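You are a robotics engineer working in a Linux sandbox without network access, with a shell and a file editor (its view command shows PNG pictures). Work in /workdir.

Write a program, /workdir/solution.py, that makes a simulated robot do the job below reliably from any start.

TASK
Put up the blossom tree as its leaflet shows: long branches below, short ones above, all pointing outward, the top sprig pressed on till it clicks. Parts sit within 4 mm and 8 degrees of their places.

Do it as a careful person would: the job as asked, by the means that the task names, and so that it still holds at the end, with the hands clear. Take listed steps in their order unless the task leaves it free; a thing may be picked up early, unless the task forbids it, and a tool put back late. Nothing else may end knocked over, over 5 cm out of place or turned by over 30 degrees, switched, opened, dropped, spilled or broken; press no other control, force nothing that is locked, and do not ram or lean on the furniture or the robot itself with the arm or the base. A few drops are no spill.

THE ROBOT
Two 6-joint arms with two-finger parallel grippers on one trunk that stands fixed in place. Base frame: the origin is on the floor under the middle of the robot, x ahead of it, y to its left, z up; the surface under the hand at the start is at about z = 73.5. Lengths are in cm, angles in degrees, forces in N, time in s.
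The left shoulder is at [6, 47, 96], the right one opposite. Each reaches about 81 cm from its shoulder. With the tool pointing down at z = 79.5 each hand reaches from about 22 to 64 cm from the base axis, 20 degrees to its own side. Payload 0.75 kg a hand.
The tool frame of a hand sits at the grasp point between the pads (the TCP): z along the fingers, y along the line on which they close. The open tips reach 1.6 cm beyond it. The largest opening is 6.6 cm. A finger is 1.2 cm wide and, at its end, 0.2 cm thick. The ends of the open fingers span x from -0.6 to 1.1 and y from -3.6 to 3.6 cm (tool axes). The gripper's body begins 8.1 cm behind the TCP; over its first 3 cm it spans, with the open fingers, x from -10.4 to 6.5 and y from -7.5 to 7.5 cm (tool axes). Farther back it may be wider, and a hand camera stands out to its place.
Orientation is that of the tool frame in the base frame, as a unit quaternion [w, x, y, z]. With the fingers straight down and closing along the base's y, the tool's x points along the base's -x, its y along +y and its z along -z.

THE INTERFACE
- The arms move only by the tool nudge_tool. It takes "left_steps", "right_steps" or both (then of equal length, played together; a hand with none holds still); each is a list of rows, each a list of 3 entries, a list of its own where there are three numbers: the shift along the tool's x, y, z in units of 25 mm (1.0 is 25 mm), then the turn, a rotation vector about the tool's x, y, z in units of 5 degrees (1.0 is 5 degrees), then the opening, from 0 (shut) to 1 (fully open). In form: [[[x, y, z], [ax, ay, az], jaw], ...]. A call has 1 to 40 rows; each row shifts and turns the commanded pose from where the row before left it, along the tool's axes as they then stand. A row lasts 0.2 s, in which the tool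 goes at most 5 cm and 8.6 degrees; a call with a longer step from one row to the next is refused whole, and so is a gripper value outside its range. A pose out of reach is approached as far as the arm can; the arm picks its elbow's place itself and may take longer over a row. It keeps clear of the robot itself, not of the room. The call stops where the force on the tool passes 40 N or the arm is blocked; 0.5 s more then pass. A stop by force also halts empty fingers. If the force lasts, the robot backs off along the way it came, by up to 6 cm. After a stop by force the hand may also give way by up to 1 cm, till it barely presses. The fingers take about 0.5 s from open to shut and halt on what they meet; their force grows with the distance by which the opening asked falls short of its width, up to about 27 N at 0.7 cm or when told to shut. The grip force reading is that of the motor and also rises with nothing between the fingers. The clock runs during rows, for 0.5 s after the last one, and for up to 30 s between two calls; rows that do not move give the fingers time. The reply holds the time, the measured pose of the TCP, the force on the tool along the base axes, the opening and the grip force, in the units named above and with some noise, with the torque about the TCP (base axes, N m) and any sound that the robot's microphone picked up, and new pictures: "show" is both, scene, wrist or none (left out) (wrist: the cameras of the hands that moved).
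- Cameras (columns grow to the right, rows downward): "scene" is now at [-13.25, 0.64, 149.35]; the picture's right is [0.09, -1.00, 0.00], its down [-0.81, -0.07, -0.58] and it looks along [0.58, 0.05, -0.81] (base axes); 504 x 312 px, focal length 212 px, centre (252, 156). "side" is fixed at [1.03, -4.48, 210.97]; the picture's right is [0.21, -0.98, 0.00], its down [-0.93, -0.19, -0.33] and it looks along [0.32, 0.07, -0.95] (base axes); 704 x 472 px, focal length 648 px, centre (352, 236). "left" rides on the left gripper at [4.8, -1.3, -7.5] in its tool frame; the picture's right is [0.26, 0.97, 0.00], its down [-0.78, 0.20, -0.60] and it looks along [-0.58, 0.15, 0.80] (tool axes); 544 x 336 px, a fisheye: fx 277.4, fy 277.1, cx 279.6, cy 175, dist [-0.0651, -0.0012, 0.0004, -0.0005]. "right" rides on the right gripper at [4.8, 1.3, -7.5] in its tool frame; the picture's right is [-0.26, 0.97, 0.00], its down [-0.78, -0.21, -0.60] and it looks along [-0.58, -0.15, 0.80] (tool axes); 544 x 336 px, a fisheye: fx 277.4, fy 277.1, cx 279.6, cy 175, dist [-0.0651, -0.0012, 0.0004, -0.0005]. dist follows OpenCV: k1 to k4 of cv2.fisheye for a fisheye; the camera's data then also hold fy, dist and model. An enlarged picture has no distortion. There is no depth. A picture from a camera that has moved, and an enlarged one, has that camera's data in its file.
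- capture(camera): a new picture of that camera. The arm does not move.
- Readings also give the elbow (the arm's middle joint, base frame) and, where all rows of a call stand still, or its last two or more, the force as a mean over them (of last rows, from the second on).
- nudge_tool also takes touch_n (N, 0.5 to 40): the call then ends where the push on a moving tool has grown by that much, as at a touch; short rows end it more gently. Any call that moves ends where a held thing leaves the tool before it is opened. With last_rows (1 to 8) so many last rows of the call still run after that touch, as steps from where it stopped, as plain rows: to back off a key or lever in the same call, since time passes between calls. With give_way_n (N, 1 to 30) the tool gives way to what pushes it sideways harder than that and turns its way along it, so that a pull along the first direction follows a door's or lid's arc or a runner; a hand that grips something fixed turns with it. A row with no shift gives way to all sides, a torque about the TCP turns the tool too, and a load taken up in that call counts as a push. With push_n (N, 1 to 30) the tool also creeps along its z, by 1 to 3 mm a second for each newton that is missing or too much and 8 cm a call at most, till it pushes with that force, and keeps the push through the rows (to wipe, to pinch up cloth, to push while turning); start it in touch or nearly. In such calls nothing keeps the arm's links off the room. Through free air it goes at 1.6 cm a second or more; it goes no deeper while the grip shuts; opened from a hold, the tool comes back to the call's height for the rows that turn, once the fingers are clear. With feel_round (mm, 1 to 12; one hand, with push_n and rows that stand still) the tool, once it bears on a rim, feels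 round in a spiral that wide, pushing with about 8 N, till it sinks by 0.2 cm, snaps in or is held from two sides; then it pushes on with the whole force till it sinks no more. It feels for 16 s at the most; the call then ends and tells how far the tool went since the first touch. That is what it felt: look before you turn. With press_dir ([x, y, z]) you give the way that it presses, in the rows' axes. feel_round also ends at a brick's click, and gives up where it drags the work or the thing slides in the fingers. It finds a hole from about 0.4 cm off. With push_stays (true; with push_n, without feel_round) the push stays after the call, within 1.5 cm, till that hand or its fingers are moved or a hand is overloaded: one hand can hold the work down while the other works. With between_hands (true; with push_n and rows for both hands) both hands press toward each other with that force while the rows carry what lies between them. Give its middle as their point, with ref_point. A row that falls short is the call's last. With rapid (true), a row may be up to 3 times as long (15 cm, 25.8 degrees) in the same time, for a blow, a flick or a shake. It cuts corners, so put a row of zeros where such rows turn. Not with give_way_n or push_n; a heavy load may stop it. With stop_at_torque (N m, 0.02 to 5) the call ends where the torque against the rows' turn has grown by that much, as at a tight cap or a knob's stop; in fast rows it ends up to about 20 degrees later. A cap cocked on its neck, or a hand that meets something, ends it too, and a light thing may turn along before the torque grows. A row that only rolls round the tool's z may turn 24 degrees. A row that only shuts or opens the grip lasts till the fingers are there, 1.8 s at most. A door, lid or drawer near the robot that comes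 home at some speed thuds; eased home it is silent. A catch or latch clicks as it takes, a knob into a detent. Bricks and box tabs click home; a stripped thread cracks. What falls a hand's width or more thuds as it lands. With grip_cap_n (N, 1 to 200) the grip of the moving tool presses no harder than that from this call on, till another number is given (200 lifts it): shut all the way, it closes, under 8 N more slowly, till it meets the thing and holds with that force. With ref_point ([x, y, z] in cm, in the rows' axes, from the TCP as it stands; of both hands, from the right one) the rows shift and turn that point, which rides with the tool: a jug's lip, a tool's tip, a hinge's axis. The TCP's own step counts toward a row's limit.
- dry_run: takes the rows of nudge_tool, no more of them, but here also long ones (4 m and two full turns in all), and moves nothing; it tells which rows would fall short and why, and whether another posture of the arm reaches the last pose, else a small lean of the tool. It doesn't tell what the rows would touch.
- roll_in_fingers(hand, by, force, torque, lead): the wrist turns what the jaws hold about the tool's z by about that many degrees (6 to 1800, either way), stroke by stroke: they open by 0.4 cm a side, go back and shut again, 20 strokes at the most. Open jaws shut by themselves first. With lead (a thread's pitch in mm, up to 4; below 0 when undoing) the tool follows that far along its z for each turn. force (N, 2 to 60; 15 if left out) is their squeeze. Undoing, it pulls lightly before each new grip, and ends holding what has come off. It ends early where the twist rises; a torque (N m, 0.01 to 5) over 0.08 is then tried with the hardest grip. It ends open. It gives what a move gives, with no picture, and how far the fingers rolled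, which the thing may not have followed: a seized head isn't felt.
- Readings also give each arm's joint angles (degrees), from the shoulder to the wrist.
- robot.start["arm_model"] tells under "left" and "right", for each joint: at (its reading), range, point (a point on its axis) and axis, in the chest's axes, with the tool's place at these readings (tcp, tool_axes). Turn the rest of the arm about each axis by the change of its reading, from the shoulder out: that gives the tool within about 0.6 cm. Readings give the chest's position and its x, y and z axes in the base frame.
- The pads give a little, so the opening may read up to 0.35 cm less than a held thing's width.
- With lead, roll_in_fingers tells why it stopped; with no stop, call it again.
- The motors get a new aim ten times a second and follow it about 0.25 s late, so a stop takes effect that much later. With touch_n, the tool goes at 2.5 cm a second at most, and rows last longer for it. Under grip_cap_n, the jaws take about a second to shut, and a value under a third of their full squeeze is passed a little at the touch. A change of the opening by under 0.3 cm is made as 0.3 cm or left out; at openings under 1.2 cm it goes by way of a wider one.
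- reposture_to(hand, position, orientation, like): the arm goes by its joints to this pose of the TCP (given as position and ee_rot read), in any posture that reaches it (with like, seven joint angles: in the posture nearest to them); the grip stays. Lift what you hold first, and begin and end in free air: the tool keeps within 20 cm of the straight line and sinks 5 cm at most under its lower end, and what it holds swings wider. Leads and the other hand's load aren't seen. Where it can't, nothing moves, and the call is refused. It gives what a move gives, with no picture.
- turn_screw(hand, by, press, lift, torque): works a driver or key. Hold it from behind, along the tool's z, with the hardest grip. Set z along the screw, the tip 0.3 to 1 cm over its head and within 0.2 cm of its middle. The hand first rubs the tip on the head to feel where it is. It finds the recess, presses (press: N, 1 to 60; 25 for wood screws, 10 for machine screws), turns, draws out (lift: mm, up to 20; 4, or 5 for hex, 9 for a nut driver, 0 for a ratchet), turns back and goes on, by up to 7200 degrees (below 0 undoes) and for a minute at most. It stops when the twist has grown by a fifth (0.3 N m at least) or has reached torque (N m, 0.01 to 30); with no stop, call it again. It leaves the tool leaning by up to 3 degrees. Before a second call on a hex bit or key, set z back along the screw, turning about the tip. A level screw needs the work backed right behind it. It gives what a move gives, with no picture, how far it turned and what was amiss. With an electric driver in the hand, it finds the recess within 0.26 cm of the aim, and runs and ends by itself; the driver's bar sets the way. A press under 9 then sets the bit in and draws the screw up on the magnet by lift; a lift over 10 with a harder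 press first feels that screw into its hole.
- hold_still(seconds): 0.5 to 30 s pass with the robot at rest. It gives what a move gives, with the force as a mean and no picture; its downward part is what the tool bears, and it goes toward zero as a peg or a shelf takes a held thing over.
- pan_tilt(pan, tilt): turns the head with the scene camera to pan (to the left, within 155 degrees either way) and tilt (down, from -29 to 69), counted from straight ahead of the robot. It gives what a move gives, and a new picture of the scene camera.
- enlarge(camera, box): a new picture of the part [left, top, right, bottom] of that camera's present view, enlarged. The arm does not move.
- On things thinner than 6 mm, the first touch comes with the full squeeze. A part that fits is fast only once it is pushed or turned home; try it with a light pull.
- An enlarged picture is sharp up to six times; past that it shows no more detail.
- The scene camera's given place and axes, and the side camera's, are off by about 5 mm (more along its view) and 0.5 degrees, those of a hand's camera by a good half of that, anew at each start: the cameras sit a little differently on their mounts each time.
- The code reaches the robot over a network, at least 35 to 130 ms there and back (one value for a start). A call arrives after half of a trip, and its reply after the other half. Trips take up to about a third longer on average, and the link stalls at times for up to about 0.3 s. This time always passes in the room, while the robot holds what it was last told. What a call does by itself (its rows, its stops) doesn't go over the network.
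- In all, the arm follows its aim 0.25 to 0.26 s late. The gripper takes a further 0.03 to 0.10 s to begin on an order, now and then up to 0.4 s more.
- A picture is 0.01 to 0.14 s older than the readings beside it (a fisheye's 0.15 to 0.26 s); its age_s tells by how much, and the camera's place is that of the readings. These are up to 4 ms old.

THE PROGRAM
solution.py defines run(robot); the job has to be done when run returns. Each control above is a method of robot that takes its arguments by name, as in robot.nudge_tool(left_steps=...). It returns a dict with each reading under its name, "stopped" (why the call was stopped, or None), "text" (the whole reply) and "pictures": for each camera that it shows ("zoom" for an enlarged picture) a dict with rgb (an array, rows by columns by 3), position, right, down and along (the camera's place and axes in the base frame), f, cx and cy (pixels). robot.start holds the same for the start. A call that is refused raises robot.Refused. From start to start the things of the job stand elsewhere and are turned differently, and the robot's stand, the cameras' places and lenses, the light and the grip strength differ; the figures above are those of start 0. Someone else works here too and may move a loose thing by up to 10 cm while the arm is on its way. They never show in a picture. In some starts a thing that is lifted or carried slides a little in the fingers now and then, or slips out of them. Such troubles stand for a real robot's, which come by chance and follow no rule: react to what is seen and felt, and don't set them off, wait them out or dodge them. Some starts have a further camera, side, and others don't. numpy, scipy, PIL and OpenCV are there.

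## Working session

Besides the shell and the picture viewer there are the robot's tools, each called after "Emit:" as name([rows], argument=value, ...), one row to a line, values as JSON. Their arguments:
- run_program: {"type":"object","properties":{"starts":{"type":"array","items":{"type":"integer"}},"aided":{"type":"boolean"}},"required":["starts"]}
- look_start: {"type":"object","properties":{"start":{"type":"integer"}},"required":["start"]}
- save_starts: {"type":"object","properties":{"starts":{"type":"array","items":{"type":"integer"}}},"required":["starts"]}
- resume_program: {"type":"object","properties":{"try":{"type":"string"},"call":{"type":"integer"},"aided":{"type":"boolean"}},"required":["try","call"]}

Start 0 reads:
time_s: 0.0
left_position: [30.78, 17.59, 109.56]
left_ee_rot: [-0.006, 0.001, 1.0, 0.007]
left_ft_force: [-0.8, 0.1, -0.2]
left_ft_torque: [0.0, 0.0, 0.03]
left_grip_width: 6.61
left_gripper_force: 0.0
left_joint angles: [49.8, 6.2, 0.0, 75.5, 0.1, 99.5, 49.7]
left_elbow: [11.91, 40.02, 125.2]
right_position: [33.86, -9.62, 97.24]
right_ee_rot: [-0.007, -0.004, 1.0, -0.009]
right_ft_force: [0.8, 0.3, 0.6]
right_ft_torque: [-0.04, 0.06, 0.02]
right_grip_width: 6.61
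right_gripper_force: 0.0
right_joint angles: [53.3, 23.3, 0.0, 74.3, 0.1, 83.7, 52.9]
right_elbow: [16.4, -33.09, 121.2]
chest position: [-0.02, 0.01, 96.01]
chest axes: [[1.0, 0.0, 0.0], [0.0, 1.0, 0.0], [0.0, 0.0, 1.0]]
head pan, tilt: [4.9, 54.4]
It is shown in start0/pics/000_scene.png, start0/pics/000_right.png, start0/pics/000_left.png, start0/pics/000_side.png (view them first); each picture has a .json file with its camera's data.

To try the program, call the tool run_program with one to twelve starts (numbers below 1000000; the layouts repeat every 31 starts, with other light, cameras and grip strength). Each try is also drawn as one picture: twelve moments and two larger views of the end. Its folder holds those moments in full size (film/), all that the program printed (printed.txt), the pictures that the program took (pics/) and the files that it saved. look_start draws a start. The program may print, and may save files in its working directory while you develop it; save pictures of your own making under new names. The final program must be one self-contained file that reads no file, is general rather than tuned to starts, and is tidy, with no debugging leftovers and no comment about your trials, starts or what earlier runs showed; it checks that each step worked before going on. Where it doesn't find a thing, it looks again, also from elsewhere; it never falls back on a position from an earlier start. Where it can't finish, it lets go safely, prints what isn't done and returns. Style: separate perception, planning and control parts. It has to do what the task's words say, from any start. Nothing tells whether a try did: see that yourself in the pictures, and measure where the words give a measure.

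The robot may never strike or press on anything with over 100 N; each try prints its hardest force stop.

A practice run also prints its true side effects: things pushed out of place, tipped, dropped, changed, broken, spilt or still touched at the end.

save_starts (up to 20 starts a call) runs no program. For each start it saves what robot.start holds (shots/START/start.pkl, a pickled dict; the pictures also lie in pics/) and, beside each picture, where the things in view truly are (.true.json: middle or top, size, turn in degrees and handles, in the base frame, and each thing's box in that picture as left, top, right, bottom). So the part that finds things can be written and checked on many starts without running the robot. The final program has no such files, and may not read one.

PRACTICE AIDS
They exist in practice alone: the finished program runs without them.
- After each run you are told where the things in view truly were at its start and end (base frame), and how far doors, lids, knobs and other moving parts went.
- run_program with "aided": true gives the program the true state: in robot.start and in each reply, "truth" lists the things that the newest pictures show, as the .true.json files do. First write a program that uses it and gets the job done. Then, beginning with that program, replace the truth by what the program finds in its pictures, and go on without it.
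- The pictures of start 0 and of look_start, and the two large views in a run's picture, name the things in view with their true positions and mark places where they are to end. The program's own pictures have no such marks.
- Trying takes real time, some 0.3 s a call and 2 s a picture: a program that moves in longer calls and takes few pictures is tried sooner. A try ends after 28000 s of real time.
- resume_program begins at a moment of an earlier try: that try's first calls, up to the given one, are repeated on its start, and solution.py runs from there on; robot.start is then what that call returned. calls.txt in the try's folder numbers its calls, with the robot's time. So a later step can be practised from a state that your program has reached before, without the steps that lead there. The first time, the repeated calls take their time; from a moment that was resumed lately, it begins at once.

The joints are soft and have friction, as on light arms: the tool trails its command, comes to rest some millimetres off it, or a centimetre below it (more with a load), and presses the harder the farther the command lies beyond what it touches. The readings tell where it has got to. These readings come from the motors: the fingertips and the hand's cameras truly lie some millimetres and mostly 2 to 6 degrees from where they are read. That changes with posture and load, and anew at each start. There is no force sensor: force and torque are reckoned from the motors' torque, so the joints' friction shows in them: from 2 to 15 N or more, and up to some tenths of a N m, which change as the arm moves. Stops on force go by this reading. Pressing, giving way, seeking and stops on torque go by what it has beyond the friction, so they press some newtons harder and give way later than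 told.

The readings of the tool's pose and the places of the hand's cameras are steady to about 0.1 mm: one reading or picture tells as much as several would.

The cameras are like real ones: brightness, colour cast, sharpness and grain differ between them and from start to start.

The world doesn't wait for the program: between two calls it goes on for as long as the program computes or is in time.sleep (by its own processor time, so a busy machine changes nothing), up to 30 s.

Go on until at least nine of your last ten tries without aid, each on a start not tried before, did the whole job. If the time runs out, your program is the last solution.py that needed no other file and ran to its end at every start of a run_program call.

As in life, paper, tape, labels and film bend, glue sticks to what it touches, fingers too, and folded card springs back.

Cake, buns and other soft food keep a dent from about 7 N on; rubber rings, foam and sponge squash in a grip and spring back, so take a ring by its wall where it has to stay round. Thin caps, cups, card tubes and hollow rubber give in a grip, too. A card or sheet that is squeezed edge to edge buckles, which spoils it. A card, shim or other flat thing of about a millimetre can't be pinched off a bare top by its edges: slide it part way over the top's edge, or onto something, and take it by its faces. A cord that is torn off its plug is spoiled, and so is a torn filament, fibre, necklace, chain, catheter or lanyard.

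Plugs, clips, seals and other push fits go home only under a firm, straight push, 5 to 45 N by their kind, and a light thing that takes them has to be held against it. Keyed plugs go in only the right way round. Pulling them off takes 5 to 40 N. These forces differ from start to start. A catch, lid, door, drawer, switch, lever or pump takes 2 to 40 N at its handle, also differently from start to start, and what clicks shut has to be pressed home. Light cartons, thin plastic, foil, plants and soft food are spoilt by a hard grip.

```bash
cd /workdir; ls -laR . | head -60; nproc; free -g; python3 -c "import numpy, scipy, cv2, PIL; print(numpy.__version__, scipy.__version__, cv2.__version__, PIL.__version__)"; python3 --version
```

```text
.:
total 16
drwxr-xr-x  4 agent agent 4096 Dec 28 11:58 .
drwxr-xr-x 22 root  root  4096 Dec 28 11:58 ..
drwxr-xr-x  2 agent agent 4096 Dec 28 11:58 pics
drwxr-xr-x  3 agent agent 4096 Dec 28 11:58 start0

./pics:
total 8
drwxr-xr-x 2 agent agent 4096 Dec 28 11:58 .
drwxr-xr-x 4 agent agent 4096 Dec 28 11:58 ..

./start0:
total 12
drwxr-xr-x 3 agent agent 4096 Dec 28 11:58 .
drwxr-xr-x 4 agent agent 4096 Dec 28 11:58 ..
drwxr-xr-x 2 agent agent 4096 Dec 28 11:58 pics

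./start0/pics:
total 1312
drwxr-xr-x 2 agent agent   4096 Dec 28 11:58 .
drwxr-xr-x 3 agent agent   4096 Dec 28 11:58 ..
-rw-r--r-- 1 agent agent    272 Jan  1  1970 000_left.json
-rw-r--r-- 1 agent agent 300448 Jan  1  1970 000_left.png
-rw-r--r-- 1 agent agent    271 Jan  1  1970 000_right.json
-rw-r--r-- 1 agent agent 290113 Jan  1  1970 000_right.png
-rw-r--r-- 1 agent agent    196 Jan  1  1970 000_scene.json
-rw-r--r-- 1 agent agent 268767 Jan  1  1970 000_scene.png
-rw-r--r-- 1 agent agent    193 Jan  1  1970 000_side.json
-rw-r--r-- 1 agent agent 454075 Jan  1  1970 000_side.png
2
               total        used        free      shared  buff/cache   available
Mem:               3           0           3           0           0           3
Swap:              0           0           0
2.3.5 1.16.1 4.12.0 12.3.0
Python 3.13.15
```

View /workdir/start0/pics/000_scene.png

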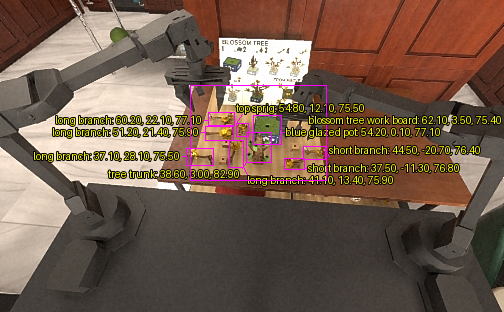

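View /workdir/start0/pics/000_side.png

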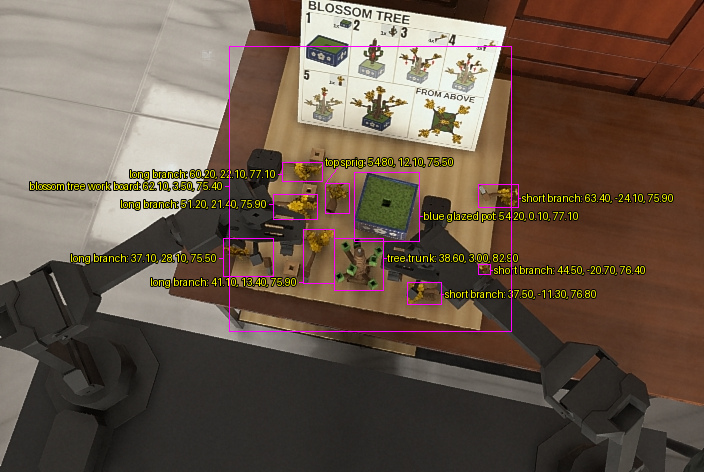

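View /workdir/start0/pics/000_left.png

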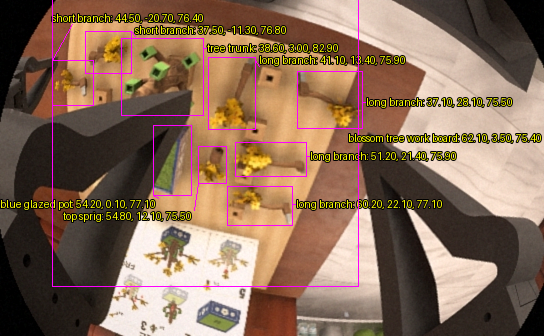

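View /workdir/start0/pics/000_right.png

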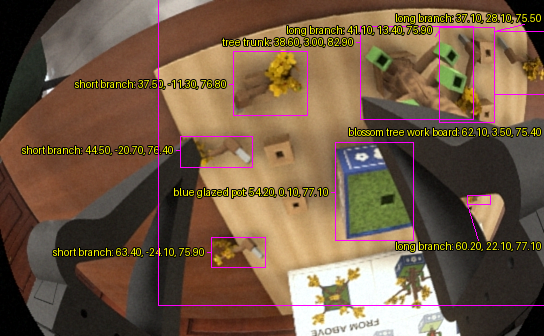

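Emit:
save_starts(starts=[0,1,2,3,4,5,6,7,8,9,10,11,12,13,14,15,16,17,18,19])

```text
shots/0: start.pkl, pics/000_scene.true.json, pics/000_right.true.json, pics/000_left.true.json, pics/000_side.true.json
shots/1: start.pkl, pics/000_scene.true.json, pics/000_right.true.json, pics/000_left.true.json, pics/000_side.true.json
shots/2: start.pkl, pics/000_scene.true.json, pics/000_right.true.json, pics/000_left.true.json, pics/000_side.true.json
shots/3: start.pkl, pics/000_scene.true.json, pics/000_right.true.json, pics/000_left.true.json, pics/000_side.true.json
shots/4: start.pkl, pics/000_scene.true.json, pics/000_right.true.json, pics/000_left.true.json, pics/000_side.true.json
shots/5: start.pkl, pics/000_scene.true.json, pics/000_right.true.json, pics/000_left.true.json, pics/000_side.true.json
shots/6: start.pkl, pics/000_scene.true.json, pics/000_right.true.json, pics/000_left.true.json, pics/000_side.true.json
shots/7: start.pkl, pics/000_scene.true.json, pics/000_right.true.json, pics/000_left.true.json, pics/000_side.true.json
shots/8: start.pkl, pics/000_scene.true.json, pics/000_right.true.json, pics/000_left.true.json, pics/000_side.true.json
shots/9: start.pkl, pics/000_scene.true.json, pics/000_right.true.json, pics/000_left.true.json, pics/000_side.true.json
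shots/10: start.pkl, pics/000_scene.true.json, pics/000_right.true.json, pics/000_left.true.json, pics/000_side.true.json
shots/11: start.pkl, pics/000_scene.true.json, pics/000_right.true.json, pics/000_left.true.json, pics/000_side.true.json
shots/12: start.pkl, pics/000_scene.true.json, pics/000_right.true.json, pics/000_left.true.json, pics/000_side.true.json
shots/13: start.pkl, pics/000_scene.true.json, pics/000_right.true.json, pics/000_left.true.json, pics/000_side.true.json
shots/14: start.pkl, pics/000_scene.true.json, pics/000_right.true.json, pics/000_left.true.json, pics/000_side.true.json
shots/15: start.pkl, pics/000_scene.true.json, pics/000_right.true.json, pics/000_left.true.json, pics/000_side.true.json
shots/16: start.pkl, pics/000_scene.true.json, pics/000_right.true.json, pics/000_left.true.json, pics/000_side.true.json
shots/17: start.pkl, pics/000_scene.true.json, pics/000_right.true.json, pics/000_left.true.json, pics/000_side.true.json
shots/18: start.pkl, pics/000_scene.true.json, pics/000_right.true.json, pics/000_left.true.json, pics/000_side.true.json
shots/19: start.pkl, pics/000_scene.true.json, pics/000_right.true.json, pics/000_left.true.json, pics/000_side.true.json
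```

```bash
cd /workdir; cat start0/pics/*.json; ls shots/0 shots/0/pics; cat shots/0/pics/*side.true.json
```

```text
{"position": [26.09, 16.19, 117.06], "right": [-0.2535, 0.9672, 0.017], "down": [0.7842, 0.1951, 0.5891], "along": [0.5664, 0.1626, -0.8079], "f": 277.4, "cx": 279.6, "cy": 175.0, "fy": 277.1, "dist": [-0.0651, -0.0012, 0.0004, -0.0005], "model": "fisheye", "age_s": 0.21}{"position": [29.17, -8.11, 104.81], "right": [0.2501, 0.968, -0.0213], "down": [0.7856, -0.19, 0.5888], "along": [0.566, -0.1639, -0.808], "f": 277.4, "cx": 279.6, "cy": 175.0, "fy": 277.1, "dist": [-0.0651, -0.0012, 0.0004, -0.0005], "model": "fisheye", "age_s": 0.245}{"position": [-13.25, 0.64, 149.35], "right": [0.0855, -0.9963, 0.0], "down": [-0.8104, -0.0695, -0.5818], "along": [0.5797, 0.0497, -0.8133], "f": 212.4, "cx": 252.0, "cy": 156.0, "age_s": 0.039}{"position": [1.03, -4.48, 210.97], "right": [0.2055, -0.9787, 0.0], "down": [-0.9252, -0.1942, -0.326], "along": [0.3191, 0.067, -0.9454], "f": 648.4, "cx": 352.0, "cy": 236.0, "age_s": 0.054}shots/0:
pics
start.pkl

shots/0/pics:
000_left.json
000_left.png
000_left.true.json
000_right.json
000_right.png
000_right.true.json
000_scene.json
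000_scene.png
000_scene.true.json
000_side.json
000_side.png
000_side.true.json
{"time_s": 0.0, "things": [{"name": "blue glazed pot", "centre": [54.2, 0.1, 77.1], "size": [11.7, 11.7, 5.4], "yaw": 177.0, "tilt": 0, "foot_top_z": [74.4, 79.8], "box": [354, 172, 419, 241]}, {"name": "tree trunk", "centre": [38.6, 3.0, 82.9], "size": [9.1, 9.1, 16.7], "yaw": -89.0, "tilt": 0, "foot_top_z": [74.6, 91.3], "box": [334, 238, 383, 290]}, {"name": "long branch", "centre": [37.1, 28.1, 75.5], "size": [12.0, 6.3, 8.7], "yaw": 93.0, "tilt": 49, "foot_top_z": [68.3, 82.7], "box": [223, 238, 273, 276]}, {"name": "long branch", "centre": [41.1, 13.4, 75.9], "size": [12.0, 6.3, 8.7], "yaw": -7.0, "tilt": 28, "foot_top_z": [69.2, 82.7], "box": [303, 229, 334, 283]}, {"name": "long branch", "centre": [51.2, 21.4, 75.9], "size": [12.0, 6.3, 8.7], "yaw": -64.0, "tilt": 55, "foot_top_z": [69.5, 82.3], "box": [273, 194, 317, 219]}, {"name": "long branch", "centre": [60.2, 22.1, 77.1], "size": [12.0, 6.3, 8.7], "yaw": -81.0, "tilt": 137, "foot_top_z": [69.8, 84.3], "box": [282, 162, 322, 181]}, {"name": "short branch", "centre": [37.5, -11.3, 76.8], "size": [7.3, 4.5, 8.4], "yaw": 83.0, "tilt": 51, "foot_top_z": [71.0, 82.6], "box": [407, 282, 441, 304]}, {"name": "short branch", "centre": [63.4, -24.1, 75.9], "size": [7.3, 4.5, 8.4], "yaw": -51.0, "tilt": 133, "foot_top_z": [70.4, 81.5], "box": [478, 184, 518, 207]}, {"name": "short branch", "centre": [44.5, -20.7, 76.4], "size": [7.3, 4.5, 8.4], "yaw": -63.0, "tilt": 127, "foot_top_z": [70.7, 82.0], "box": [478, 264, 490, 274]}, {"name": "top sprig", "centre": [54.8, 12.1, 75.5], "size": [5.6, 2.2, 7.2], "yaw": 83.0, "tilt": 92, "foot_top_z": [74.2, 76.8], "box": [325, 183, 349, 213]}, {"name": "blossom tree work board", "centre": [62.1, 3.5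, 75.4], "size": [55.0, 62.0, 3.8], "yaw": -89.0, "tilt": 0, "foot_top_z": [73.5, 77.3], "box": [229, 46, 511, 331]}]}
```

```bash
cd /workdir; python3 -c "
import pickle
d=pickle.load(open('shots/0/start.pkl','rb'))
for k,v in d.items():
    if k=='pictures':
        for c,p in v.items(): print(c,{a:(b if a!='rgb' else b.shape) for a,b in p.items()})
    else: print(k, repr(v))
"
python3 - <<'E'
import json,glob
for s in range(20):
    T={}
    for f in glob.glob(f'/workdir/shots/{s}/pics/*.true.json'):
        for t in json.load(open(f))['things']:
            T[(t['name'],tuple(t['centre']))]=t
    print('start',s)
    for k,t in sorted(T.items()):
        print('  ',t['name'],t['centre'],t['size'],t['yaw'],t['tilt'],{a:b for a,b in t.items() if a not in('name','centre','size','yaw','tilt','box','foot_top_z')})
E
```

```text
stopped None
text 'time_s: 0.0\nleft_position: [30.78, 17.59, 109.56]\nleft_ee_rot: [-0.006, 0.001, 1.0, 0.007]\nleft_ft_force: [-0.8, 0.1, -0.2]\nleft_ft_torque: [0.0, 0.0, 0.03]\nleft_grip_width: 6.61\nleft_gripper_force: 0.0\nleft_joint angles: [49.8, 6.2, 0.0, 75.5, 0.1, 99.5, 49.7]\nleft_elbow: [11.91, 40.02, 125.2]\nright_position: [33.86, -9.62, 97.24]\nright_ee_rot: [-0.007, -0.004, 1.0, -0.009]\nright_ft_force: [0.8, 0.3, 0.6]\nright_ft_torque: [-0.04, 0.06, 0.02]\nright_grip_width: 6.61\nright_gripper_force: 0.0\nright_joint angles: [53.3, 23.3, 0.0, 74.3, 0.1, 83.7, 52.9]\nright_elbow: [16.4, -33.09, 121.2]\nchest position: [-0.02, 0.01, 96.01]\nchest axes: [[1.0, 0.0, 0.0], [0.0, 1.0, 0.0], [0.0, 0.0, 1.0]]\nhead pan, tilt: [4.9, 54.4]'
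time_s 0.0
left_position [30.78, 17.59, 109.56]
left_ee_rot [-0.006, 0.001, 1.0, 0.007]
left_ft_force [-0.8, 0.1, -0.2]
left_ft_torque [0.0, 0.0, 0.03]
left_grip_width 6.61
left_gripper_force 0.0
left_joint angles [49.8, 6.2, 0.0, 75.5, 0.1, 99.5, 49.7]
left_elbow [11.91, 40.02, 125.2]
right_position [33.86, -9.62, 97.24]
right_ee_rot [-0.007, -0.004, 1.0, -0.009]
right_ft_force [0.8, 0.3, 0.6]
right_ft_torque [-0.04, 0.06, 0.02]
right_grip_width 6.61
right_gripper_force 0.0
right_joint angles [53.3, 23.3, 0.0, 74.3, 0.1, 83.7, 52.9]
right_elbow [16.4, -33.09, 121.2]
chest position [-0.02, 0.01, 96.01]
chest axes [[1.0, 0.0, 0.0], [0.0, 1.0, 0.0], [0.0, 0.0, 1.0]]
head pan, tilt [4.9, 54.4]
scene {'position': array([-13.25,   0.64, 149.35]), 'right': array([ 0.0855, -0.9963,  0.    ]), 'down': array([-0.8104, -0.0695, -0.5818]), 'along': array([ 0.5797,  0.0497, -0.8133]), 'f': 212.4, 'cx': 252.0, 'cy': 156.0, 'age_s': 0.039, 'rgb': (312, 504, 3)}
right {'position': array([ 29.17,  -8.11, 104.81]), 'right': array([ 0.2501,  0.968 , -0.0213]), 'down': array([ 0.7856, -0.19  ,  0.5888]), 'along': array([ 0.566 , -0.1639, -0.808 ]), 'f': 277.4, 'cx': 279.6, 'cy': 175.0, 'fy': 277.1, 'dist': array([-0.0651, -0.0012,  0.0004, -0.0005]), 'model': 'fisheye', 'age_s': 0.245, 'rgb': (336, 544, 3)}
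left {'position': array([ 26.09,  16.19, 117.06]), 'right': array([-0.2535,  0.9672,  0.017 ]), 'down': array([0.7842, 0.1951, 0.5891]), 'along': array([ 0.5664,  0.1626, -0.8079]), 'f': 277.4, 'cx': 279.6, 'cy': 175.0, 'fy': 277.1, 'dist': array([-0.0651, -0.0012,  0.0004, -0.0005]), 'model': 'fisheye', 'age_s': 0.21, 'rgb': (336, 544, 3)}
side {'position': array([  1.03,  -4.48, 210.97]), 'right': array([ 0.2055, -0.9787,  0.    ]), 'down': array([-0.9252, -0.1942, -0.326 ]), 'along': array([ 0.3191,  0.067 , -0.9454]), 'f': 648.4, 'cx': 352.0, 'cy': 236.0, 'age_s': 0.054, 'rgb': (472, 704, 3)}
arm_model {'left': {'at': [49.84, 6.2, 0.0, 75.45, 0.06, 99.5, 49.67], 'range': [[-175.0, 175.0], [-104.0, 70.0], [0.0, 0.0], [2.0, 178.0], [-175.0, 175.0], [-105.0, 126.0], [-175.0, 175.0]], 'point': [[6.0, 47.0, -4.8], [6.0, 47.0, 0.0], [6.0, 47.0, 0.0], [11.91, 40.0, 29.18], [24.67, 24.88, 32.09], [31.05, 17.32, 33.54], [30.91, 17.47, 23.07]], 'axis': [[0.0, 0.0, -1.0], [0.7642, 0.6449, 0.0], [0.0, 0.0, 0.0], [0.7642, 0.6449, 0.0], [-0.6381, 0.7561, -0.1452], [0.7643, 0.6448, -0.0011], [0.0138, -0.0147, 0.9998]], 'slides': [False, False, False, False, False, False, False], 'tcp': [30.78, 17.61, 13.57], 'tool_axes': [[-0.9999, 0.0022, 0.0131], [0.0024, 0.9999, 0.0147], [-0.013, 0.0147, -0.9998]]}, 'right': {'at': [53.27, 23.32, 0.0, 74.28, 0.1, 83.7, 52.85], 'range': [[-175.0, 175.0], [-104.0, 70.0], [0.0, 0.0], [2.0, 178.0], [-175.0, 175.0], [-105.0, 126.0], [-175.0, 175.0]], 'point': [[6.0, -47.0, -4.81], [6.0, -47.0, 0.0], [6.0, -47.0, 0.0], [16.37, -33.1, 25.19], [28.23, -17.21, 22.54], [34.16, -9.27, 21.22], [34.0, -9.45, 10.75]], 'axis': [[0.0, 0.0, 1.0], [-0.8014, 0.5981, 0.0], [0.0, 0.0, 0.0], [-0.8014, 0.5981, 0.0], [0.5928, 0.7944, -0.1323], [-0.8013, 0.5983, 0.0017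], [-0.015, -0.0173, -0.9997]], 'slides': [False, False, False, False, False, False, False], 'tcp': [33.87, -9.61, 1.25], 'tool_axes': [[-0.9999, -0.0061, 0.0143], [-0.0064, 0.9998, -0.0172], [-0.0142, -0.0173, -0.9998]]}}
start 0
   blossom tree work board [62.1, 3.5, 75.4] [55.0, 62.0, 3.8] -89.0 0 {}
   blue glazed pot [54.2, 0.1, 77.1] [11.7, 11.7, 5.4] 177.0 0 {}
   long branch [37.1, 28.1, 75.5] [12.0, 6.3, 8.7] 93.0 49 {}
   long branch [41.1, 13.4, 75.9] [12.0, 6.3, 8.7] -7.0 28 {}
   long branch [51.2, 21.4, 75.9] [12.0, 6.3, 8.7] -64.0 55 {}
   long branch [60.2, 22.1, 77.1] [12.0, 6.3, 8.7] -81.0 137 {}
   short branch [37.5, -11.3, 76.8] [7.3, 4.5, 8.4] 83.0 51 {}
   short branch [44.5, -20.7, 76.4] [7.3, 4.5, 8.4] -63.0 127 {}
   short branch [63.4, -24.1, 75.9] [7.3, 4.5, 8.4] -51.0 133 {}
   top sprig [54.8, 12.1, 75.5] [5.6, 2.2, 7.2] 83.0 92 {}
   tree trunk [38.6, 3.0, 82.9] [9.1, 9.1, 16.7] -89.0 0 {}
start 1
   blossom tree work board [61.1, -1.7, 75.4] [55.0, 62.0, 3.8] -92.0 0 {}
   blue glazed pot [54.0, -4.1, 77.1] [11.7, 11.7, 5.4] -107.0 0 {}
   long branch [36.2, 18.9, 78.8] [12.0, 6.3, 8.7] 88.0 2 {}
   long branch [45.4, 18.6, 78.8] [12.0, 6.3, 8.7] 88.0 2 {}
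   long branch [54.6, 18.4, 78.8] [12.0, 6.3, 8.7] 88.0 2 {}
   long branch [63.8, 18.1, 78.8] [12.0, 6.3, 8.7] 88.0 2 {}
   short branch [38.0, -26.0, 75.5] [7.3, 4.5, 8.4] 97.0 38 {}
   short branch [53.6, -19.2, 76.3] [7.3, 4.5, 8.4] -93.0 52 {}
   short branch [63.9, -21.6, 76.4] [7.3, 4.5, 8.4] 143.0 127 {}
   top sprig [43.2, -11.5, 75.5] [5.6, 2.2, 7.2] -108.0 92 {}
   tree trunk [34.8, -12.1, 79.8] [9.1, 9.1, 16.7] -85.0 54 {}
start 2
   blossom tree work board [59.9, 2.0, 75.4] [55.0, 62.0, 3.8] -90.0 0 {}
   blue glazed pot [53.9, 2.0, 77.1] [11.7, 11.7, 5.4] -90.0 0 {}
   long branch [32.2, 27.3, 75.5] [12.0, 6.3, 8.7] 105.0 50 {}
   long branch [42.2, 25.7, 75.4] [12.0, 6.3, 8.7] -69.0 28 {}
   long branch [52.9, 22.0, 78.8] [12.0, 6.3, 8.7] 90.0 2 {}
   long branch [63.6, 26.9, 75.5] [12.0, 6.3, 8.7] 89.0 33 {}
   short branch [38.2, -17.9, 76.4] [7.3, 4.5, 8.4] 77.0 127 {}
   short branch [48.6, -10.3, 76.4] [7.3, 4.5, 8.4] -117.0 127 {}
   short branch [60.5, -26.1, 75.9] [7.3, 4.5, 8.4] -84.0 133 {}
   top sprig [43.7, -20.7, 75.5] [5.6, 2.2, 7.2] -12.0 92 {}
   tree trunk [40.3, -4.2, 82.7] [9.1, 9.1, 16.7] -148.0 0 {}
start 3
   blossom tree work board [57.1, 3.1, 75.4] [55.0, 62.0, 3.8] -92.0 0 {}
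   blue glazed pot [47.0, 2.4, 77.1] [11.7, 11.7, 5.4] -12.0 0 {}
   long branch [37.7, 19.9, 77.1] [12.0, 6.3, 8.7] 96.0 137 {}
   long branch [41.5, 23.6, 78.8] [12.0, 6.3, 8.7] 88.0 2 {}
   long branch [50.7, 23.3, 78.8] [12.0, 6.3, 8.7] 88.0 2 {}
   long branch [55.8, 21.2, 77.1] [12.0, 6.3, 8.7] -99.0 137 {}
   short branch [43.6, -27.8, 75.5] [7.3, 4.5, 8.4] -137.0 127 {}
   short branch [44.2, -19.3, 76.4] [7.3, 4.5, 8.4] 2.0 127 {}
   short branch [62.0, -7.1, 76.4] [7.3, 4.5, 8.4] -3.0 127 {}
   top sprig [31.0, -6.0, 75.5] [5.6, 2.2, 7.2] 63.0 92 {}
   tree trunk [33.6, 4.0, 82.9] [9.1, 9.1, 16.7] -92.0 0 {}
start 4
   blue glazed pot [56.6, -32.9, 77.1] [11.7, 11.7, 5.4] -120.0 0 {}
   long branch [37.1, 8.0, 75.4] [12.0, 6.3, 8.7] -99.0 58 {}
   long branch [50.0, 11.8, 78.8] [12.0, 6.3, 8.7] 91.0 2 {}
   long branch [59.2, 12.0, 78.8] [12.0, 6.3, 8.7] 91.0 2 {}
   long branch [68.4, 12.1, 78.8] [12.0, 6.3, 8.7] 91.0 2 {}
   short branch [41.3, -20.3, 75.8] [7.3, 4.5, 8.4] 41.0 44 {}
   short branch [42.0, -39.6, 75.5] [7.3, 4.5, 8.4] -114.0 127 {}
   short branch [76.1, -33.9, 76.0] [7.3, 4.5, 8.4] 105.0 121 {}
   top sprig [51.2, -16.2, 75.5] [5.6, 2.2, 7.2] 180.0 92 {}
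   tree trunk [43.1, -8.2, 82.9] [9.1, 9.1, 16.7] -89.0 0 {}
start 5
   blossom tree work board [60.2, -8.6, 75.4] [55.0, 62.0, 3.8] -89.0 0 {}
   blue glazed pot [54.2, -8.7, 77.1] [11.7, 11.7, 5.4] -89.0 0 {}
   long branch [34.3, 10.8, 78.8] [12.0, 6.3, 8.7] 91.0 2 {}
   long branch [44.3, 8.3, 76.5] [12.0, 6.3, 8.7] 87.0 56 {}
   long branch [53.9, 16.9, 75.4] [12.0, 6.3, 8.7] -100.0 28 {}
   long branch [61.9, 11.3, 78.8] [12.0, 6.3, 8.7] 91.0 2 {}
   short branch [40.8, -39.1, 75.9] [7.3, 4.5, 8.4] -108.0 133 {}
   short branch [42.3, -27.5, 75.9] [7.3, 4.5, 8.4] -157.0 90 {}
   short branch [61.2, -29.9, 76.4] [7.3, 4.5, 8.4] -6.0 127 {}
   top sprig [45.6, -11.6, 75.5] [5.6, 2.2, 7.2] -23.0 92 {}
   tree trunk [34.9, -16.2, 82.7] [9.1, 9.1, 16.7] 148.0 0 {}
start 6
   blossom tree leaflet [74.6, -2.3, 87.7] [42.0, 19.3, 26.5] -92.0 0 {}
   blossom tree work board [54.7, -1.7, 75.4] [55.0, 62.0, 3.8] -92.0 0 {}
   blue glazed pot [48.7, -1.5, 77.1] [11.7, 11.7, 5.4] -92.0 0 {}
   long branch [29.8, 18.9, 78.8] [12.0, 6.3, 8.7] 88.0 2 {}
   long branch [39.0, 18.7, 78.8] [12.0, 6.3, 8.7] 88.0 2 {}
   long branch [48.2, 18.4, 78.8] [12.0, 6.3, 8.7] 88.0 2 {}
   long branch [57.4, 18.1, 78.8] [12.0, 6.3, 8.7] 88.0 2 {}
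   short branch [32.3, 9.0, 76.4] [7.3, 4.5, 8.4] -148.0 127 {}
   short branch [42.2, -24.9, 76.4] [7.3, 4.5, 8.4] 70.0 127 {}
   short branch [46.7, -31.7, 75.9] [7.3, 4.5, 8.4] -76.0 133 {}
   top sprig [57.8, -12.9, 75.5] [5.6, 2.2, 7.2] 139.0 92 {}
   tree trunk [33.2, -6.0, 82.7] [9.1, 9.1, 16.7] -128.0 0 {}
start 7
   blossom tree work board [56.3, -3.8, 75.4] [55.0, 62.0, 3.8] -93.0 0 {}
   blue glazed pot [49.3, 2.2, 77.1] [11.7, 11.7, 5.4] -176.0 0 {}
   long branch [32.0, 17.6, 78.8] [12.0, 6.3, 8.7] 87.0 2 {}
   long branch [41.2, 17.0, 78.8] [12.0, 6.3, 8.7] 87.0 2 {}
   long branch [50.4, 16.5, 78.8] [12.0, 6.3, 8.7] 87.0 2 {}
   long branch [59.6, 15.9, 78.8] [12.0, 6.3, 8.7] 87.0 2 {}
   short branch [28.9, -21.7, 77.2] [7.3, 4.5, 8.4] 84.0 36 {}
   short branch [36.0, -16.8, 76.0] [7.3, 4.5, 8.4] 44.0 87 {}
   short branch [46.6, -35.5, 75.5] [7.3, 4.5, 8.4] -69.0 127 {}
   top sprig [50.5, -9.6, 75.5] [5.6, 2.2, 7.2] -3.0 92 {}
   tree trunk [32.5, 2.5, 82.7] [9.1, 9.1, 16.7] 138.0 0 {}
start 8
   blossom tree work board [57.7, 1.9, 75.4] [55.0, 62.0, 3.8] -88.0 0 {}
   blue glazed pot [48.8, 1.6, 77.1] [11.7, 11.7, 5.4] 136.0 0 {}
   long branch [31.6, 21.1, 78.8] [12.0, 6.3, 8.7] 92.0 2 {}
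   long branch [40.8, 21.3, 78.8] [12.0, 6.3, 8.7] 92.0 2 {}
   long branch [50.0, 21.6, 78.8] [12.0, 6.3, 8.7] 92.0 2 {}
   long branch [64.8, 7.7, 76.0] [12.0, 6.3, 8.7] -111.0 53 {}
   short branch [34.6, -24.4, 75.5] [7.3, 4.5, 8.4] 133.0 38 {}
   short branch [35.6, -18.7, 76.4] [7.3, 4.5, 8.4] 13.0 127 {}
   short branch [46.4, -14.7, 76.2] [7.3, 4.5, 8.4] 143.0 106 {}
   top sprig [59.4, -18.4, 75.5] [5.6, 2.2, 7.2] 12.0 92 {}
   tree trunk [34.2, 1.2, 82.9] [9.1, 9.1, 16.7] -88.0 0 {}
start 9
   blossom tree leaflet [75.2, 0.6, 87.7] [42.0, 19.3, 26.5] -87.0 0 {}
   blossom tree work board [55.3, -0.4, 75.4] [55.0, 62.0, 3.8] -87.0 0 {}
   blue glazed pot [51.6, 4.8, 77.1] [11.7, 11.7, 5.4] 95.0 0 {}
   long branch [28.8, 18.2, 78.8] [12.0, 6.3, 8.7] 93.0 2 {}
   long branch [38.0, 18.7, 78.8] [12.0, 6.3, 8.7] 93.0 2 {}
   long branch [47.2, 19.1, 78.8] [12.0, 6.3, 8.7] 93.0 2 {}
   long branch [58.0, 24.4, 75.6] [12.0, 6.3, 8.7] 98.0 51 {}
   short branch [36.9, -33.2, 75.5] [7.3, 4.5, 8.4] -39.0 127 {}
   short branch [56.6, -12.2, 76.4] [7.3, 4.5, 8.4] 44.0 127 {}
   short branch [60.4, -24.4, 76.4] [7.3, 4.5, 8.4] 59.0 127 {}
   top sprig [39.5, -10.8, 75.5] [5.6, 2.2, 7.2] -9.0 92 {}
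   tree trunk [31.8, -1.6, 82.9] [9.1, 9.1, 16.7] -87.0 0 {}
start 10
   blossom tree work board [55.7, -0.7, 75.4] [55.0, 62.0, 3.8] -90.0 0 {}
   blue glazed pot [54.8, 5.0, 77.1] [11.7, 11.7, 5.4] -98.0 0 {}
   long branch [34.4, 6.9, 76.0] [12.0, 6.3, 8.7] -42.0 53 {}
   long branch [40.2, 29.9, 75.4] [12.0, 6.3, 8.7] -98.0 28 {}
   long branch [48.6, 19.2, 78.8] [12.0, 6.3, 8.7] 90.0 2 {}
   long branch [57.8, 19.2, 78.8] [12.0, 6.3, 8.7] 90.0 2 {}
   short branch [37.4, -30.1, 75.3] [7.3, 4.5, 8.4] -160.0 105 {}
   short branch [46.3, -15.7, 77.0] [7.3, 4.5, 8.4] -17.0 34 {}
   short branch [46.5, -30.8, 75.5] [7.3, 4.5, 8.4] 3.0 127 {}
   top sprig [53.6, -11.4, 75.5] [5.6, 2.2, 7.2] -116.0 92 {}
   tree trunk [31.4, -9.3, 82.7] [9.1, 9.1, 16.7] 86.0 0 {}
start 11
   blossom tree work board [60.2, -9.9, 75.4] [55.0, 62.0, 3.8] -90.0 0 {}
   blue glazed pot [54.2, -9.9, 77.1] [11.7, 11.7, 5.4] -90.0 0 {}
   long branch [34.7, 10.0, 78.8] [12.0, 6.3, 8.7] 90.0 2 {}
   long branch [43.9, 10.0, 78.8] [12.0, 6.3, 8.7] 90.0 2 {}
   long branch [53.1, 10.0, 78.8] [12.0, 6.3, 8.7] 90.0 2 {}
   long branch [61.5, 10.4, 77.0] [12.0, 6.3, 8.7] -96.0 17 {}
   short branch [32.6, -28.7, 76.4] [7.3, 4.5, 8.4] -161.0 127 {}
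   short branch [38.2, -23.9, 76.4] [7.3, 4.5, 8.4] -16.0 127 {}
   short branch [56.7, -31.1, 76.4] [7.3, 4.5, 8.4] 49.0 127 {}
   top sprig [63.9, -27.4, 75.5] [5.6, 2.2, 7.2] 3.0 92 {}
   tree trunk [36.6, -4.0, 82.7] [9.1, 9.1, 16.7] -67.0 0 {}
start 12
   blossom tree leaflet [76.1, -5.5, 87.7] [42.0, 19.3, 26.5] -90.0 0 {}
   blossom tree work board [56.2, -5.7, 75.4] [55.0, 62.0, 3.8] -90.0 0 {}
   blue glazed pot [48.5, 0.8, 77.1] [11.7, 11.7, 5.4] 91.0 0 {}
   long branch [33.5, 32.6, 75.1] [12.0, 6.3, 8.7] -149.0 53 {}
   long branch [39.7, 14.1, 78.8] [12.0, 6.3, 8.7] 90.0 2 {}
   long branch [48.9, 14.2, 78.8] [12.0, 6.3, 8.7] 90.0 2 {}
   long branch [58.1, 14.3, 78.8] [12.0, 6.3, 8.7] 90.0 2 {}
   short branch [44.0, -13.4, 76.4] [7.3, 4.5, 8.4] 13.0 127 {}
   short branch [50.2, -19.5, 76.0] [7.3, 4.5, 8.4] -46.0 87 {}
   short branch [51.6, -39.9, 75.1] [7.3, 4.5, 8.4] -55.0 87 {}
   top sprig [62.3, -17.1, 75.5] [5.6, 2.2, 7.2] 93.0 92 {}
   tree trunk [32.8, -0.5, 82.7] [9.1, 9.1, 16.7] 69.0 0 {}
start 13
   blossom tree work board [59.9, -1.5, 75.4] [55.0, 62.0, 3.8] -88.0 0 {}
   blue glazed pot [60.2, -7.2, 77.1] [11.7, 11.7, 5.4] -3.0 0 {}
   long branch [33.1, 19.9, 75.4] [12.0, 6.3, 8.7] -119.0 28 {}
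   long branch [42.4, 25.6, 75.3] [12.0, 6.3, 8.7] 69.0 42 {}
   long branch [53.6, 7.1, 75.9] [12.0, 6.3, 8.7] 97.0 55 {}
   long branch [63.9, 25.0, 75.8] [12.0, 6.3, 8.7] 125.0 78 {}
   short branch [36.6, -24.6, 76.4] [7.3, 4.5, 8.4] 86.0 127 {}
   short branch [43.8, -20.6, 78.7] [7.3, 4.5, 8.4] -88.0 1 {}
   short branch [52.3, -20.4, 78.7] [7.3, 4.5, 8.4] -88.0 1 {}
   top sprig [38.4, 5.0, 75.5] [5.6, 2.2, 7.2] 92.0 92 {}
   tree trunk [41.0, -5.9, 82.7] [9.1, 9.1, 16.7] -159.0 0 {}
start 14
   blossom tree work board [56.0, 3.2, 75.4] [55.0, 62.0, 3.8] -92.0 0 {}
   blue glazed pot [50.6, 6.5, 77.1] [11.7, 11.7, 5.4] 75.0 0 {}
   long branch [30.9, 21.5, 76.5] [12.0, 6.3, 8.7] 77.0 56 {}
   long branch [40.4, 23.7, 78.8] [12.0, 6.3, 8.7] 88.0 2 {}
   long branch [49.6, 23.4, 78.8] [12.0, 6.3, 8.7] 88.0 2 {}
   long branch [60.6, 30.3, 75.4] [12.0, 6.3, 8.7] 41.0 56 {}
   short branch [33.8, -19.2, 76.4] [7.3, 4.5, 8.4] 125.0 127 {}
   short branch [39.2, 8.4, 76.4] [7.3, 4.5, 8.4] 115.0 127 {}
   short branch [50.2, -36.5, 75.0] [7.3, 4.5, 8.4] 17.0 90 {}
   top sprig [52.1, -14.7, 75.5] [5.6, 2.2, 7.2] -37.0 92 {}
   tree trunk [34.1, -3.3, 82.7] [9.1, 9.1, 16.7] -8.0 0 {}
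start 15
   blossom tree work board [59.8, -1.0, 75.4] [55.0, 62.0, 3.8] -90.0 0 {}
   blue glazed pot [53.8, -0.9, 77.1] [11.7, 11.7, 5.4] -90.0 0 {}
   long branch [34.4, 19.0, 78.8] [12.0, 6.3, 8.7] 90.0 2 {}
   long branch [43.6, 19.0, 78.8] [12.0, 6.3, 8.7] 90.0 2 {}
   long branch [52.8, 19.0, 78.8] [12.0, 6.3, 8.7] 90.0 2 {}
   long branch [67.1, 32.6, 75.1] [12.0, 6.3, 8.7] -56.0 53 {}
   short branch [31.4, -0.3, 75.9] [7.3, 4.5, 8.4] 131.0 85 {}
   short branch [41.4, -34.3, 75.5] [7.3, 4.5, 8.4] 100.0 127 {}
   short branch [50.0, -33.4, 74.9] [7.3, 4.5, 8.4] 168.0 44 {}
   top sprig [60.3, -12.9, 75.5] [5.6, 2.2, 7.2] 79.0 92 {}
   tree trunk [40.6, -6.4, 82.7] [9.1, 9.1, 16.7] -4.0 0 {}
start 16
   blossom tree work board [60.9, -4.1, 75.4] [55.0, 62.0, 3.8] -92.0 0 {}
   blue glazed pot [61.3, -14.6, 77.1] [11.7, 11.7, 5.4] -23.0 0 {}
   long branch [36.0, 16.6, 78.8] [12.0, 6.3, 8.7] 88.0 2 {}
   long branch [46.0, 20.8, 75.6] [12.0, 6.3, 8.7] 103.0 51 {}
   long branch [54.4, 16.0, 78.8] [12.0, 6.3, 8.7] 88.0 2 {}
   long branch [54.8, 27.9, 75.1] [12.0, 6.3, 8.7] -36.0 53 {}
   short branch [32.6, -30.0, 76.3] [7.3, 4.5, 8.4] -29.0 141 {}
   short branch [36.7, 1.3, 76.4] [7.3, 4.5, 8.4] 38.0 127 {}
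   short branch [52.8, 1.7, 76.4] [7.3, 4.5, 8.4] 86.0 127 {}
   top sprig [50.9, -32.1, 75.2] [5.6, 2.2, 7.2] -26.0 104 {}
   tree trunk [40.4, -10.2, 82.7] [9.1, 9.1, 16.7] 11.0 0 {}
start 17
   blossom tree work board [59.9, -1.7, 75.4] [55.0, 62.0, 3.8] -88.0 0 {}
   blue glazed pot [53.7, -4.5, 77.1] [11.7, 11.7, 5.4] -105.0 0 {}
   long branch [33.0, 24.6, 75.3] [12.0, 6.3, 8.7] 77.0 42 {}
   long branch [35.8, 6.6, 76.0] [12.0, 6.3, 8.7] 169.0 53 {}
   long branch [46.6, 25.6, 75.3] [12.0, 6.3, 8.7] 103.0 42 {}
   long branch [61.1, 18.3, 78.8] [12.0, 6.3, 8.7] 92.0 2 {}
   short branch [42.1, -33.7, 75.5] [7.3, 4.5, 8.4] -9.0 127 {}
   short branch [52.3, -27.0, 75.9] [7.3, 4.5, 8.4] -117.0 89 {}
   short branch [52.7, -22.4, 76.0] [7.3, 4.5, 8.4] 147.0 87 {}
   top sprig [47.1, 7.6, 75.5] [5.6, 2.2, 7.2] -99.0 92 {}
   tree trunk [35.6, -7.5, 82.7] [9.1, 9.1, 16.7] -13.0 0 {}
start 18
   blossom tree work board [55.0, -4.9, 75.4] [55.0, 62.0, 3.8] -89.0 0 {}
   blue glazed pot [49.7, -7.2, 77.1] [11.7, 11.7, 5.4] 30.0 0 {}
   long branch [29.0, 6.9, 76.6] [12.0, 6.3, 8.7] -88.0 55 {}
   long branch [38.4, 14.8, 78.8] [12.0, 6.3, 8.7] 91.0 2 {}
   long branch [47.6, 15.0, 78.8] [12.0, 6.3, 8.7] 91.0 2 {}
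   long branch [59.5, 22.7, 75.4] [12.0, 6.3, 8.7] 180.0 58 {}
   short branch [28.3, -12.6, 76.4] [7.3, 4.5, 8.4] -158.0 127 {}
   short branch [30.1, -33.6, 75.5] [7.3, 4.5, 8.4] 59.0 38 {}
   short branch [49.3, -29.6, 76.4] [7.3, 4.5, 8.4] -127.0 127 {}
   top sprig [42.0, -27.9, 75.5] [5.6, 2.2, 7.2] -23.0 92 {}
   tree trunk [31.5, -5.2, 82.9] [9.1, 9.1, 16.7] -89.0 0 {}
start 19
   blossom tree work board [62.4, -7.7, 75.4] [55.0, 62.0, 3.8] -88.0 0 {}
   blue glazed pot [63.9, -15.2, 77.1] [11.7, 11.7, 5.4] 75.0 0 {}
   long branch [35.5, 18.1, 75.4] [12.0, 6.3, 8.7] 116.0 58 {}
   long branch [43.3, 19.0, 75.4] [12.0, 6.3, 8.7] 44.0 57 {}
   long branch [54.8, 12.0, 78.8] [12.0, 6.3, 8.7] 92.0 2 {}
   long branch [64.0, 12.3, 78.8] [12.0, 6.3, 8.7] 92.0 2 {}
   short branch [36.2, -29.0, 76.0] [7.3, 4.5, 8.4] 128.0 87 {}
   short branch [50.0, -29.5, 76.4] [7.3, 4.5, 8.4] 108.0 127 {}
   short branch [58.0, -33.7, 76.3] [7.3, 4.5, 8.4] -100.0 125 {}
   top sprig [47.8, -18.7, 75.5] [5.6, 2.2, 7.2] -148.0 92 {}
   tree trunk [53.0, 1.5, 78.8] [9.1, 9.1, 16.7] -65.0 99 {}
```

```bash
cd /workdir; mkdir -p dev; cat > solution.py <<'E'
import pickle, numpy as np
def run(robot):
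    out=[]
    for cam,box in [('side',[290,0,510,155]),('side',[300,0,410,75]),('side',[400,10,510,90]),('side',[295,65,405,140]),('side',[400,80,510,155]),('side',[320,225,400,300]),('side',[340,160,430,245]),('side',[265,140,355,230]),
        ('right',[350,20,480,130]),('right',[225,40,320,125]),('right',[175,110,310,220]),('left',[110,20,220,125]),('left',[200,50,300,140]),('left',[190,130,310,230]),('left',[290,60,370,140])]:
        r=robot.enlarge(camera=cam,box=box)
        p=r['pictures']['zoom']
        print(cam,box,{k:(v if k!='rgb' else v.shape) for k,v in p.items()})
    print(r['text'])
    print(robot.start.get('truth'))
    print([a for a in dir(robot) if not a.startswith('_')])
E
```

```text
(no output)
```

Emit:
run_program(starts=[0], aided=true)

```text
start 0: the program ran to its end; ended at 2 s after 15 calls; force stops 0; side effects: none; picture: runs/002_start0/film.png
truly, at the start (base frame, cm): blue glazed pot middle [54.2, 0.1, 77.1], turned 177.0 degrees; tree trunk middle [38.6, 3.0, 82.9], turned -89.0 degrees; long branch middle [37.1, 28.1, 75.5], turned 93.0 degrees; long branch middle [41.1, 13.4, 75.9], turned -7.0 degrees; long branch middle [51.2, 21.4, 75.9], turned -64.0 degrees; long branch middle [60.2, 22.1, 77.1], turned -81.0 degrees; short branch middle [37.5, -11.3, 76.8], turned 83.0 degrees; short branch middle [63.4, -24.1, 75.9], turned -51.0 degrees; short branch middle [44.5, -20.7, 76.4], turned -63.0 degrees; top sprig middle [54.8, 12.1, 75.5], turned 83.0 degrees; blossom tree work board middle [62.1, 3.5, 75.4], turned -89.0 degrees
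truly, at the end (base frame, cm): blue glazed pot middle [54.2, 0.1, 77.1], turned 177.0 degrees; tree trunk middle [38.6, 3.0, 82.9], turned -89.0 degrees; long branch middle [37.1, 28.1, 75.5], turned 93.0 degrees; long branch middle [41.1, 13.4, 75.9], turned -7.0 degrees; long branch middle [51.2, 21.4, 75.9], turned -64.0 degrees; long branch middle [60.2, 22.1, 77.1], turned -81.0 degrees; short branch middle [37.5, -11.3, 76.8], turned 83.0 degrees; short branch middle [63.4, -24.1, 75.9], turned -51.0 degrees; short branch middle [44.5, -20.7, 76.4], turned -63.0 degrees; top sprig middle [54.8, 12.1, 75.5], turned 83.0 degrees; blossom tree work board middle [62.1, 3.5, 75.4], turned -89.0 degrees
6,  0.1618, -0.8086]), 'f': 828.0, 'cx': 727.7, 'cy': 681.8, 'age_s': 0.219, 'rgb': (544, 544, 3)}
left [200, 50, 300, 140] {'position': array([ 26.08,  16.18, 117.07]), 'right': array([-0.2533,  0.9673,  0.0164]), 'down': array([0.7849, 0.1956, 0.5881]), 'along': array([ 0.5656,  0.1618, -0.8086]), 'f': 1339.4, 'cx': 436.1, 'cy': 700.0, 'age_s': 0.229, 'rgb': (544, 544, 3)}
left [190, 130, 310, 230] {'position': array([ 26.08,  16.18, 117.07]), 'right': array([-0.2533,  0.9673,  0.0164]), 'down': array([0.7849, 0.1956, 0.5881]), 'along': array([ 0.5656,  0.1618, -0.8086]), 'f': 1196.4, 'cx': 410.1, 'cy': 248.2, 'age_s': 0.239, 'rgb': (544, 544, 3)}
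left [290, 60, 370, 140] {'position': array([ 26.08,  16.18, 117.07]), 'right': array([-0.2533,  0.9673,  0.0164]), 'down': array([0.7849, 0.1956, 0.5881]), 'along': array([ 0.5656,  0.1618, -0.8086]), 'f': 1588.7, 'cx': -50.8, 'cy': 745.5, 'age_s': 0.225, 'rgb': (544, 544, 3)}
5.73 times; it has an f, cx and cy of its own
[{'name': 'blue glazed pot', 'centre': [54.2, 0.1, 77.1], 'size': [11.7, 11.7, 5.4], 'yaw': 177.0, 'tilt': 0, 'foot_top_z': [74.4, 79.8]}, {'name': 'tree trunk', 'centre': [38.6, 3.0, 82.9], 'size': [9.1, 9.1, 16.7], 'yaw': -89.0, 'tilt': 0, 'foot_top_z': [74.6, 91.3]}, {'name': 'long branch', 'centre': [37.1, 28.1, 75.5], 'size': [12.0, 6.3, 8.7], 'yaw': 93.0, 'tilt': 49, 'foot_top_z': [68.3, 82.7]}, {'name': 'long branch', 'centre': [41.1, 13.4, 75.9], 'size': [12.0, 6.3, 8.7], 'yaw': -7.0, 'tilt': 28, 'foot_top_z': [69.2, 82.7]}, {'name': 'long branch', 'centre': [51.2, 21.4, 75.9], 'size': [12.0, 6.3, 8.7], 'yaw': -64.0, 'tilt': 55, 'foot_top_z': [69.5, 82.3]}, {'name': 'long branch', 'centre': [60.2, 22.1, 77.1], 'size': [12.0, 6.3, 8.7], 'yaw': -81.0, 'tilt': 137, 'foot_top_z': [69.8, 84.3]}, {'name': 'short branch', 'centre': [37.5, -11.3, 76.8], 'size': [7.3, 4.5, 8.4], 'yaw': 83.0, 'tilt': 51, 'foot_top_z': [71.0, 82.6]}, {'name': 'short branch', 'centre': [63.4, -24.1, 75.9], 'size': [7.3, 4.5, 8.4], 'yaw': -51.0, 'tilt': 133, 'foot_top_z': [70.4, 81.5]}, {'name': 'short branch', 'centre': [44.5, -20.7, 76.4], 'size': [7.3, 4.5, 8.4], 'yaw': -63.0, 'tilt': 127, 'foot_top_z': [70.7, 82.0]}, {'name': 'top sprig', 'centre': [54.8, 12.1, 75.5], 'size': [5.6, 2.2, 7.2], 'yaw': 83.0, 'tilt': 92, 'foot_top_z': [74.2, 76.8]}, {'name': 'blossom tree work board', 'centre': [62.1, 3.5, 75.4], 'size': [55.0, 62.0, 3.8], 'yaw': -89.0, 'tilt': 0, 'foot_top_z':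 [73.5, 77.3]}]
['Refused', 'start']
```

```bash
cd /workdir; ls runs/002_start0 runs/002_start0/pics; cat runs/002_start0/calls.txt | head; head -c 1500 runs/002_start0/printed.txt
```

```text
runs/002_start0:
calls.txt
film
film.png
pics
printed.txt
solution.py

runs/002_start0/pics:
000_left.json
000_left.png
000_right.json
000_right.png
000_scene.json
000_scene.png
000_side.json
000_side.png
001_zoom.json
001_zoom.png
002_zoom.json
002_zoom.png
003_zoom.json
003_zoom.png
004_zoom.json
004_zoom.png
005_zoom.json
005_zoom.png
006_zoom.json
006_zoom.png
007_zoom.json
007_zoom.png
008_zoom.json
008_zoom.png
009_zoom.json
009_zoom.png
010_zoom.json
010_zoom.png
011_zoom.json
011_zoom.png
012_zoom.json
012_zoom.png
013_zoom.json
013_zoom.png
014_zoom.json
014_zoom.png
015_zoom.json
015_zoom.png
1 0.1 s enlarge
2 0.2 s enlarge
3 0.3 s enlarge
4 0.5 s enlarge
5 0.6 s enlarge
6 0.7 s enlarge
7 0.8 s enlarge
8 0.9 s enlarge
9 1.0 s enlarge
10 1.1 s enlarge
side [290, 0, 510, 155] {'position': array([  1.03,  -4.48, 210.97]), 'right': array([ 0.2055, -0.9787,  0.    ]), 'down': array([-0.9252, -0.1942, -0.326 ]), 'along': array([ 0.3191,  0.067 , -0.9454]), 'f': 1974.5, 'cx': 205.8, 'cy': 718.7, 'age_s': 0.043, 'rgb': (472, 704, 3)}
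side [300, 0, 410, 75] {'position': array([  1.03,  -4.48, 210.97]), 'right': array([ 0.2055, -0.9787,  0.    ]), 'down': array([-0.9252, -0.1942, -0.326 ]), 'along': array([ 0.3191,  0.067 , -0.9454]), 'f': 4080.6, 'cx': 333.1, 'cy': 1485.2, 'age_s': 0.04, 'rgb': (472, 704, 3)}
side [400, 10, 510, 90] {'position': array([  1.03,  -4.48, 210.97]), 'right': array([ 0.2055, -0.9787,  0.    ]), 'down': array([-0.9252, -0.1942, -0.326 ]), 'along': array([ 0.3191,  0.067 , -0.9454]), 'f': 3825.6, 'cx': -255.7, 'cy': 1333.4, 'age_s': 0.026, 'rgb': (472, 704, 3)}
side [295, 65, 405, 140] {'position': array([  1.03,  -4.48, 210.97]), 'right': array([ 0.2055, -0.9787,  0.    ]), 'down': array([-0.9252, -0.1942, -0.326 ]), 'along': array([ 0.3191,  0.067 , -0.9454]), 'f': 4080.6, 'cx': 364.6, 'cy': 1076.2, 'age_s': 0.035, 'rgb': (472, 704, 3)}
side [400, 80, 510, 155] {'position': array([  1.03,  -4.48, 210.97]), 'right': array([ 0.2055, -0.9787,  0.    ]), 'down': array([-0.9252, -0.1942, -0.326 ]), 'along': array([ 0.3191,  0.067 , -0.9454]), 'f': 4080.6, 'cx': -296.2, 'cy': 981.8, 'age_s': 0.022, 'rgb': (472, 704, 3)}
side [320, 225, 400, 300] {'position': array([  1.03,  -4.48, 210.97]), 'right': array([ 0
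```

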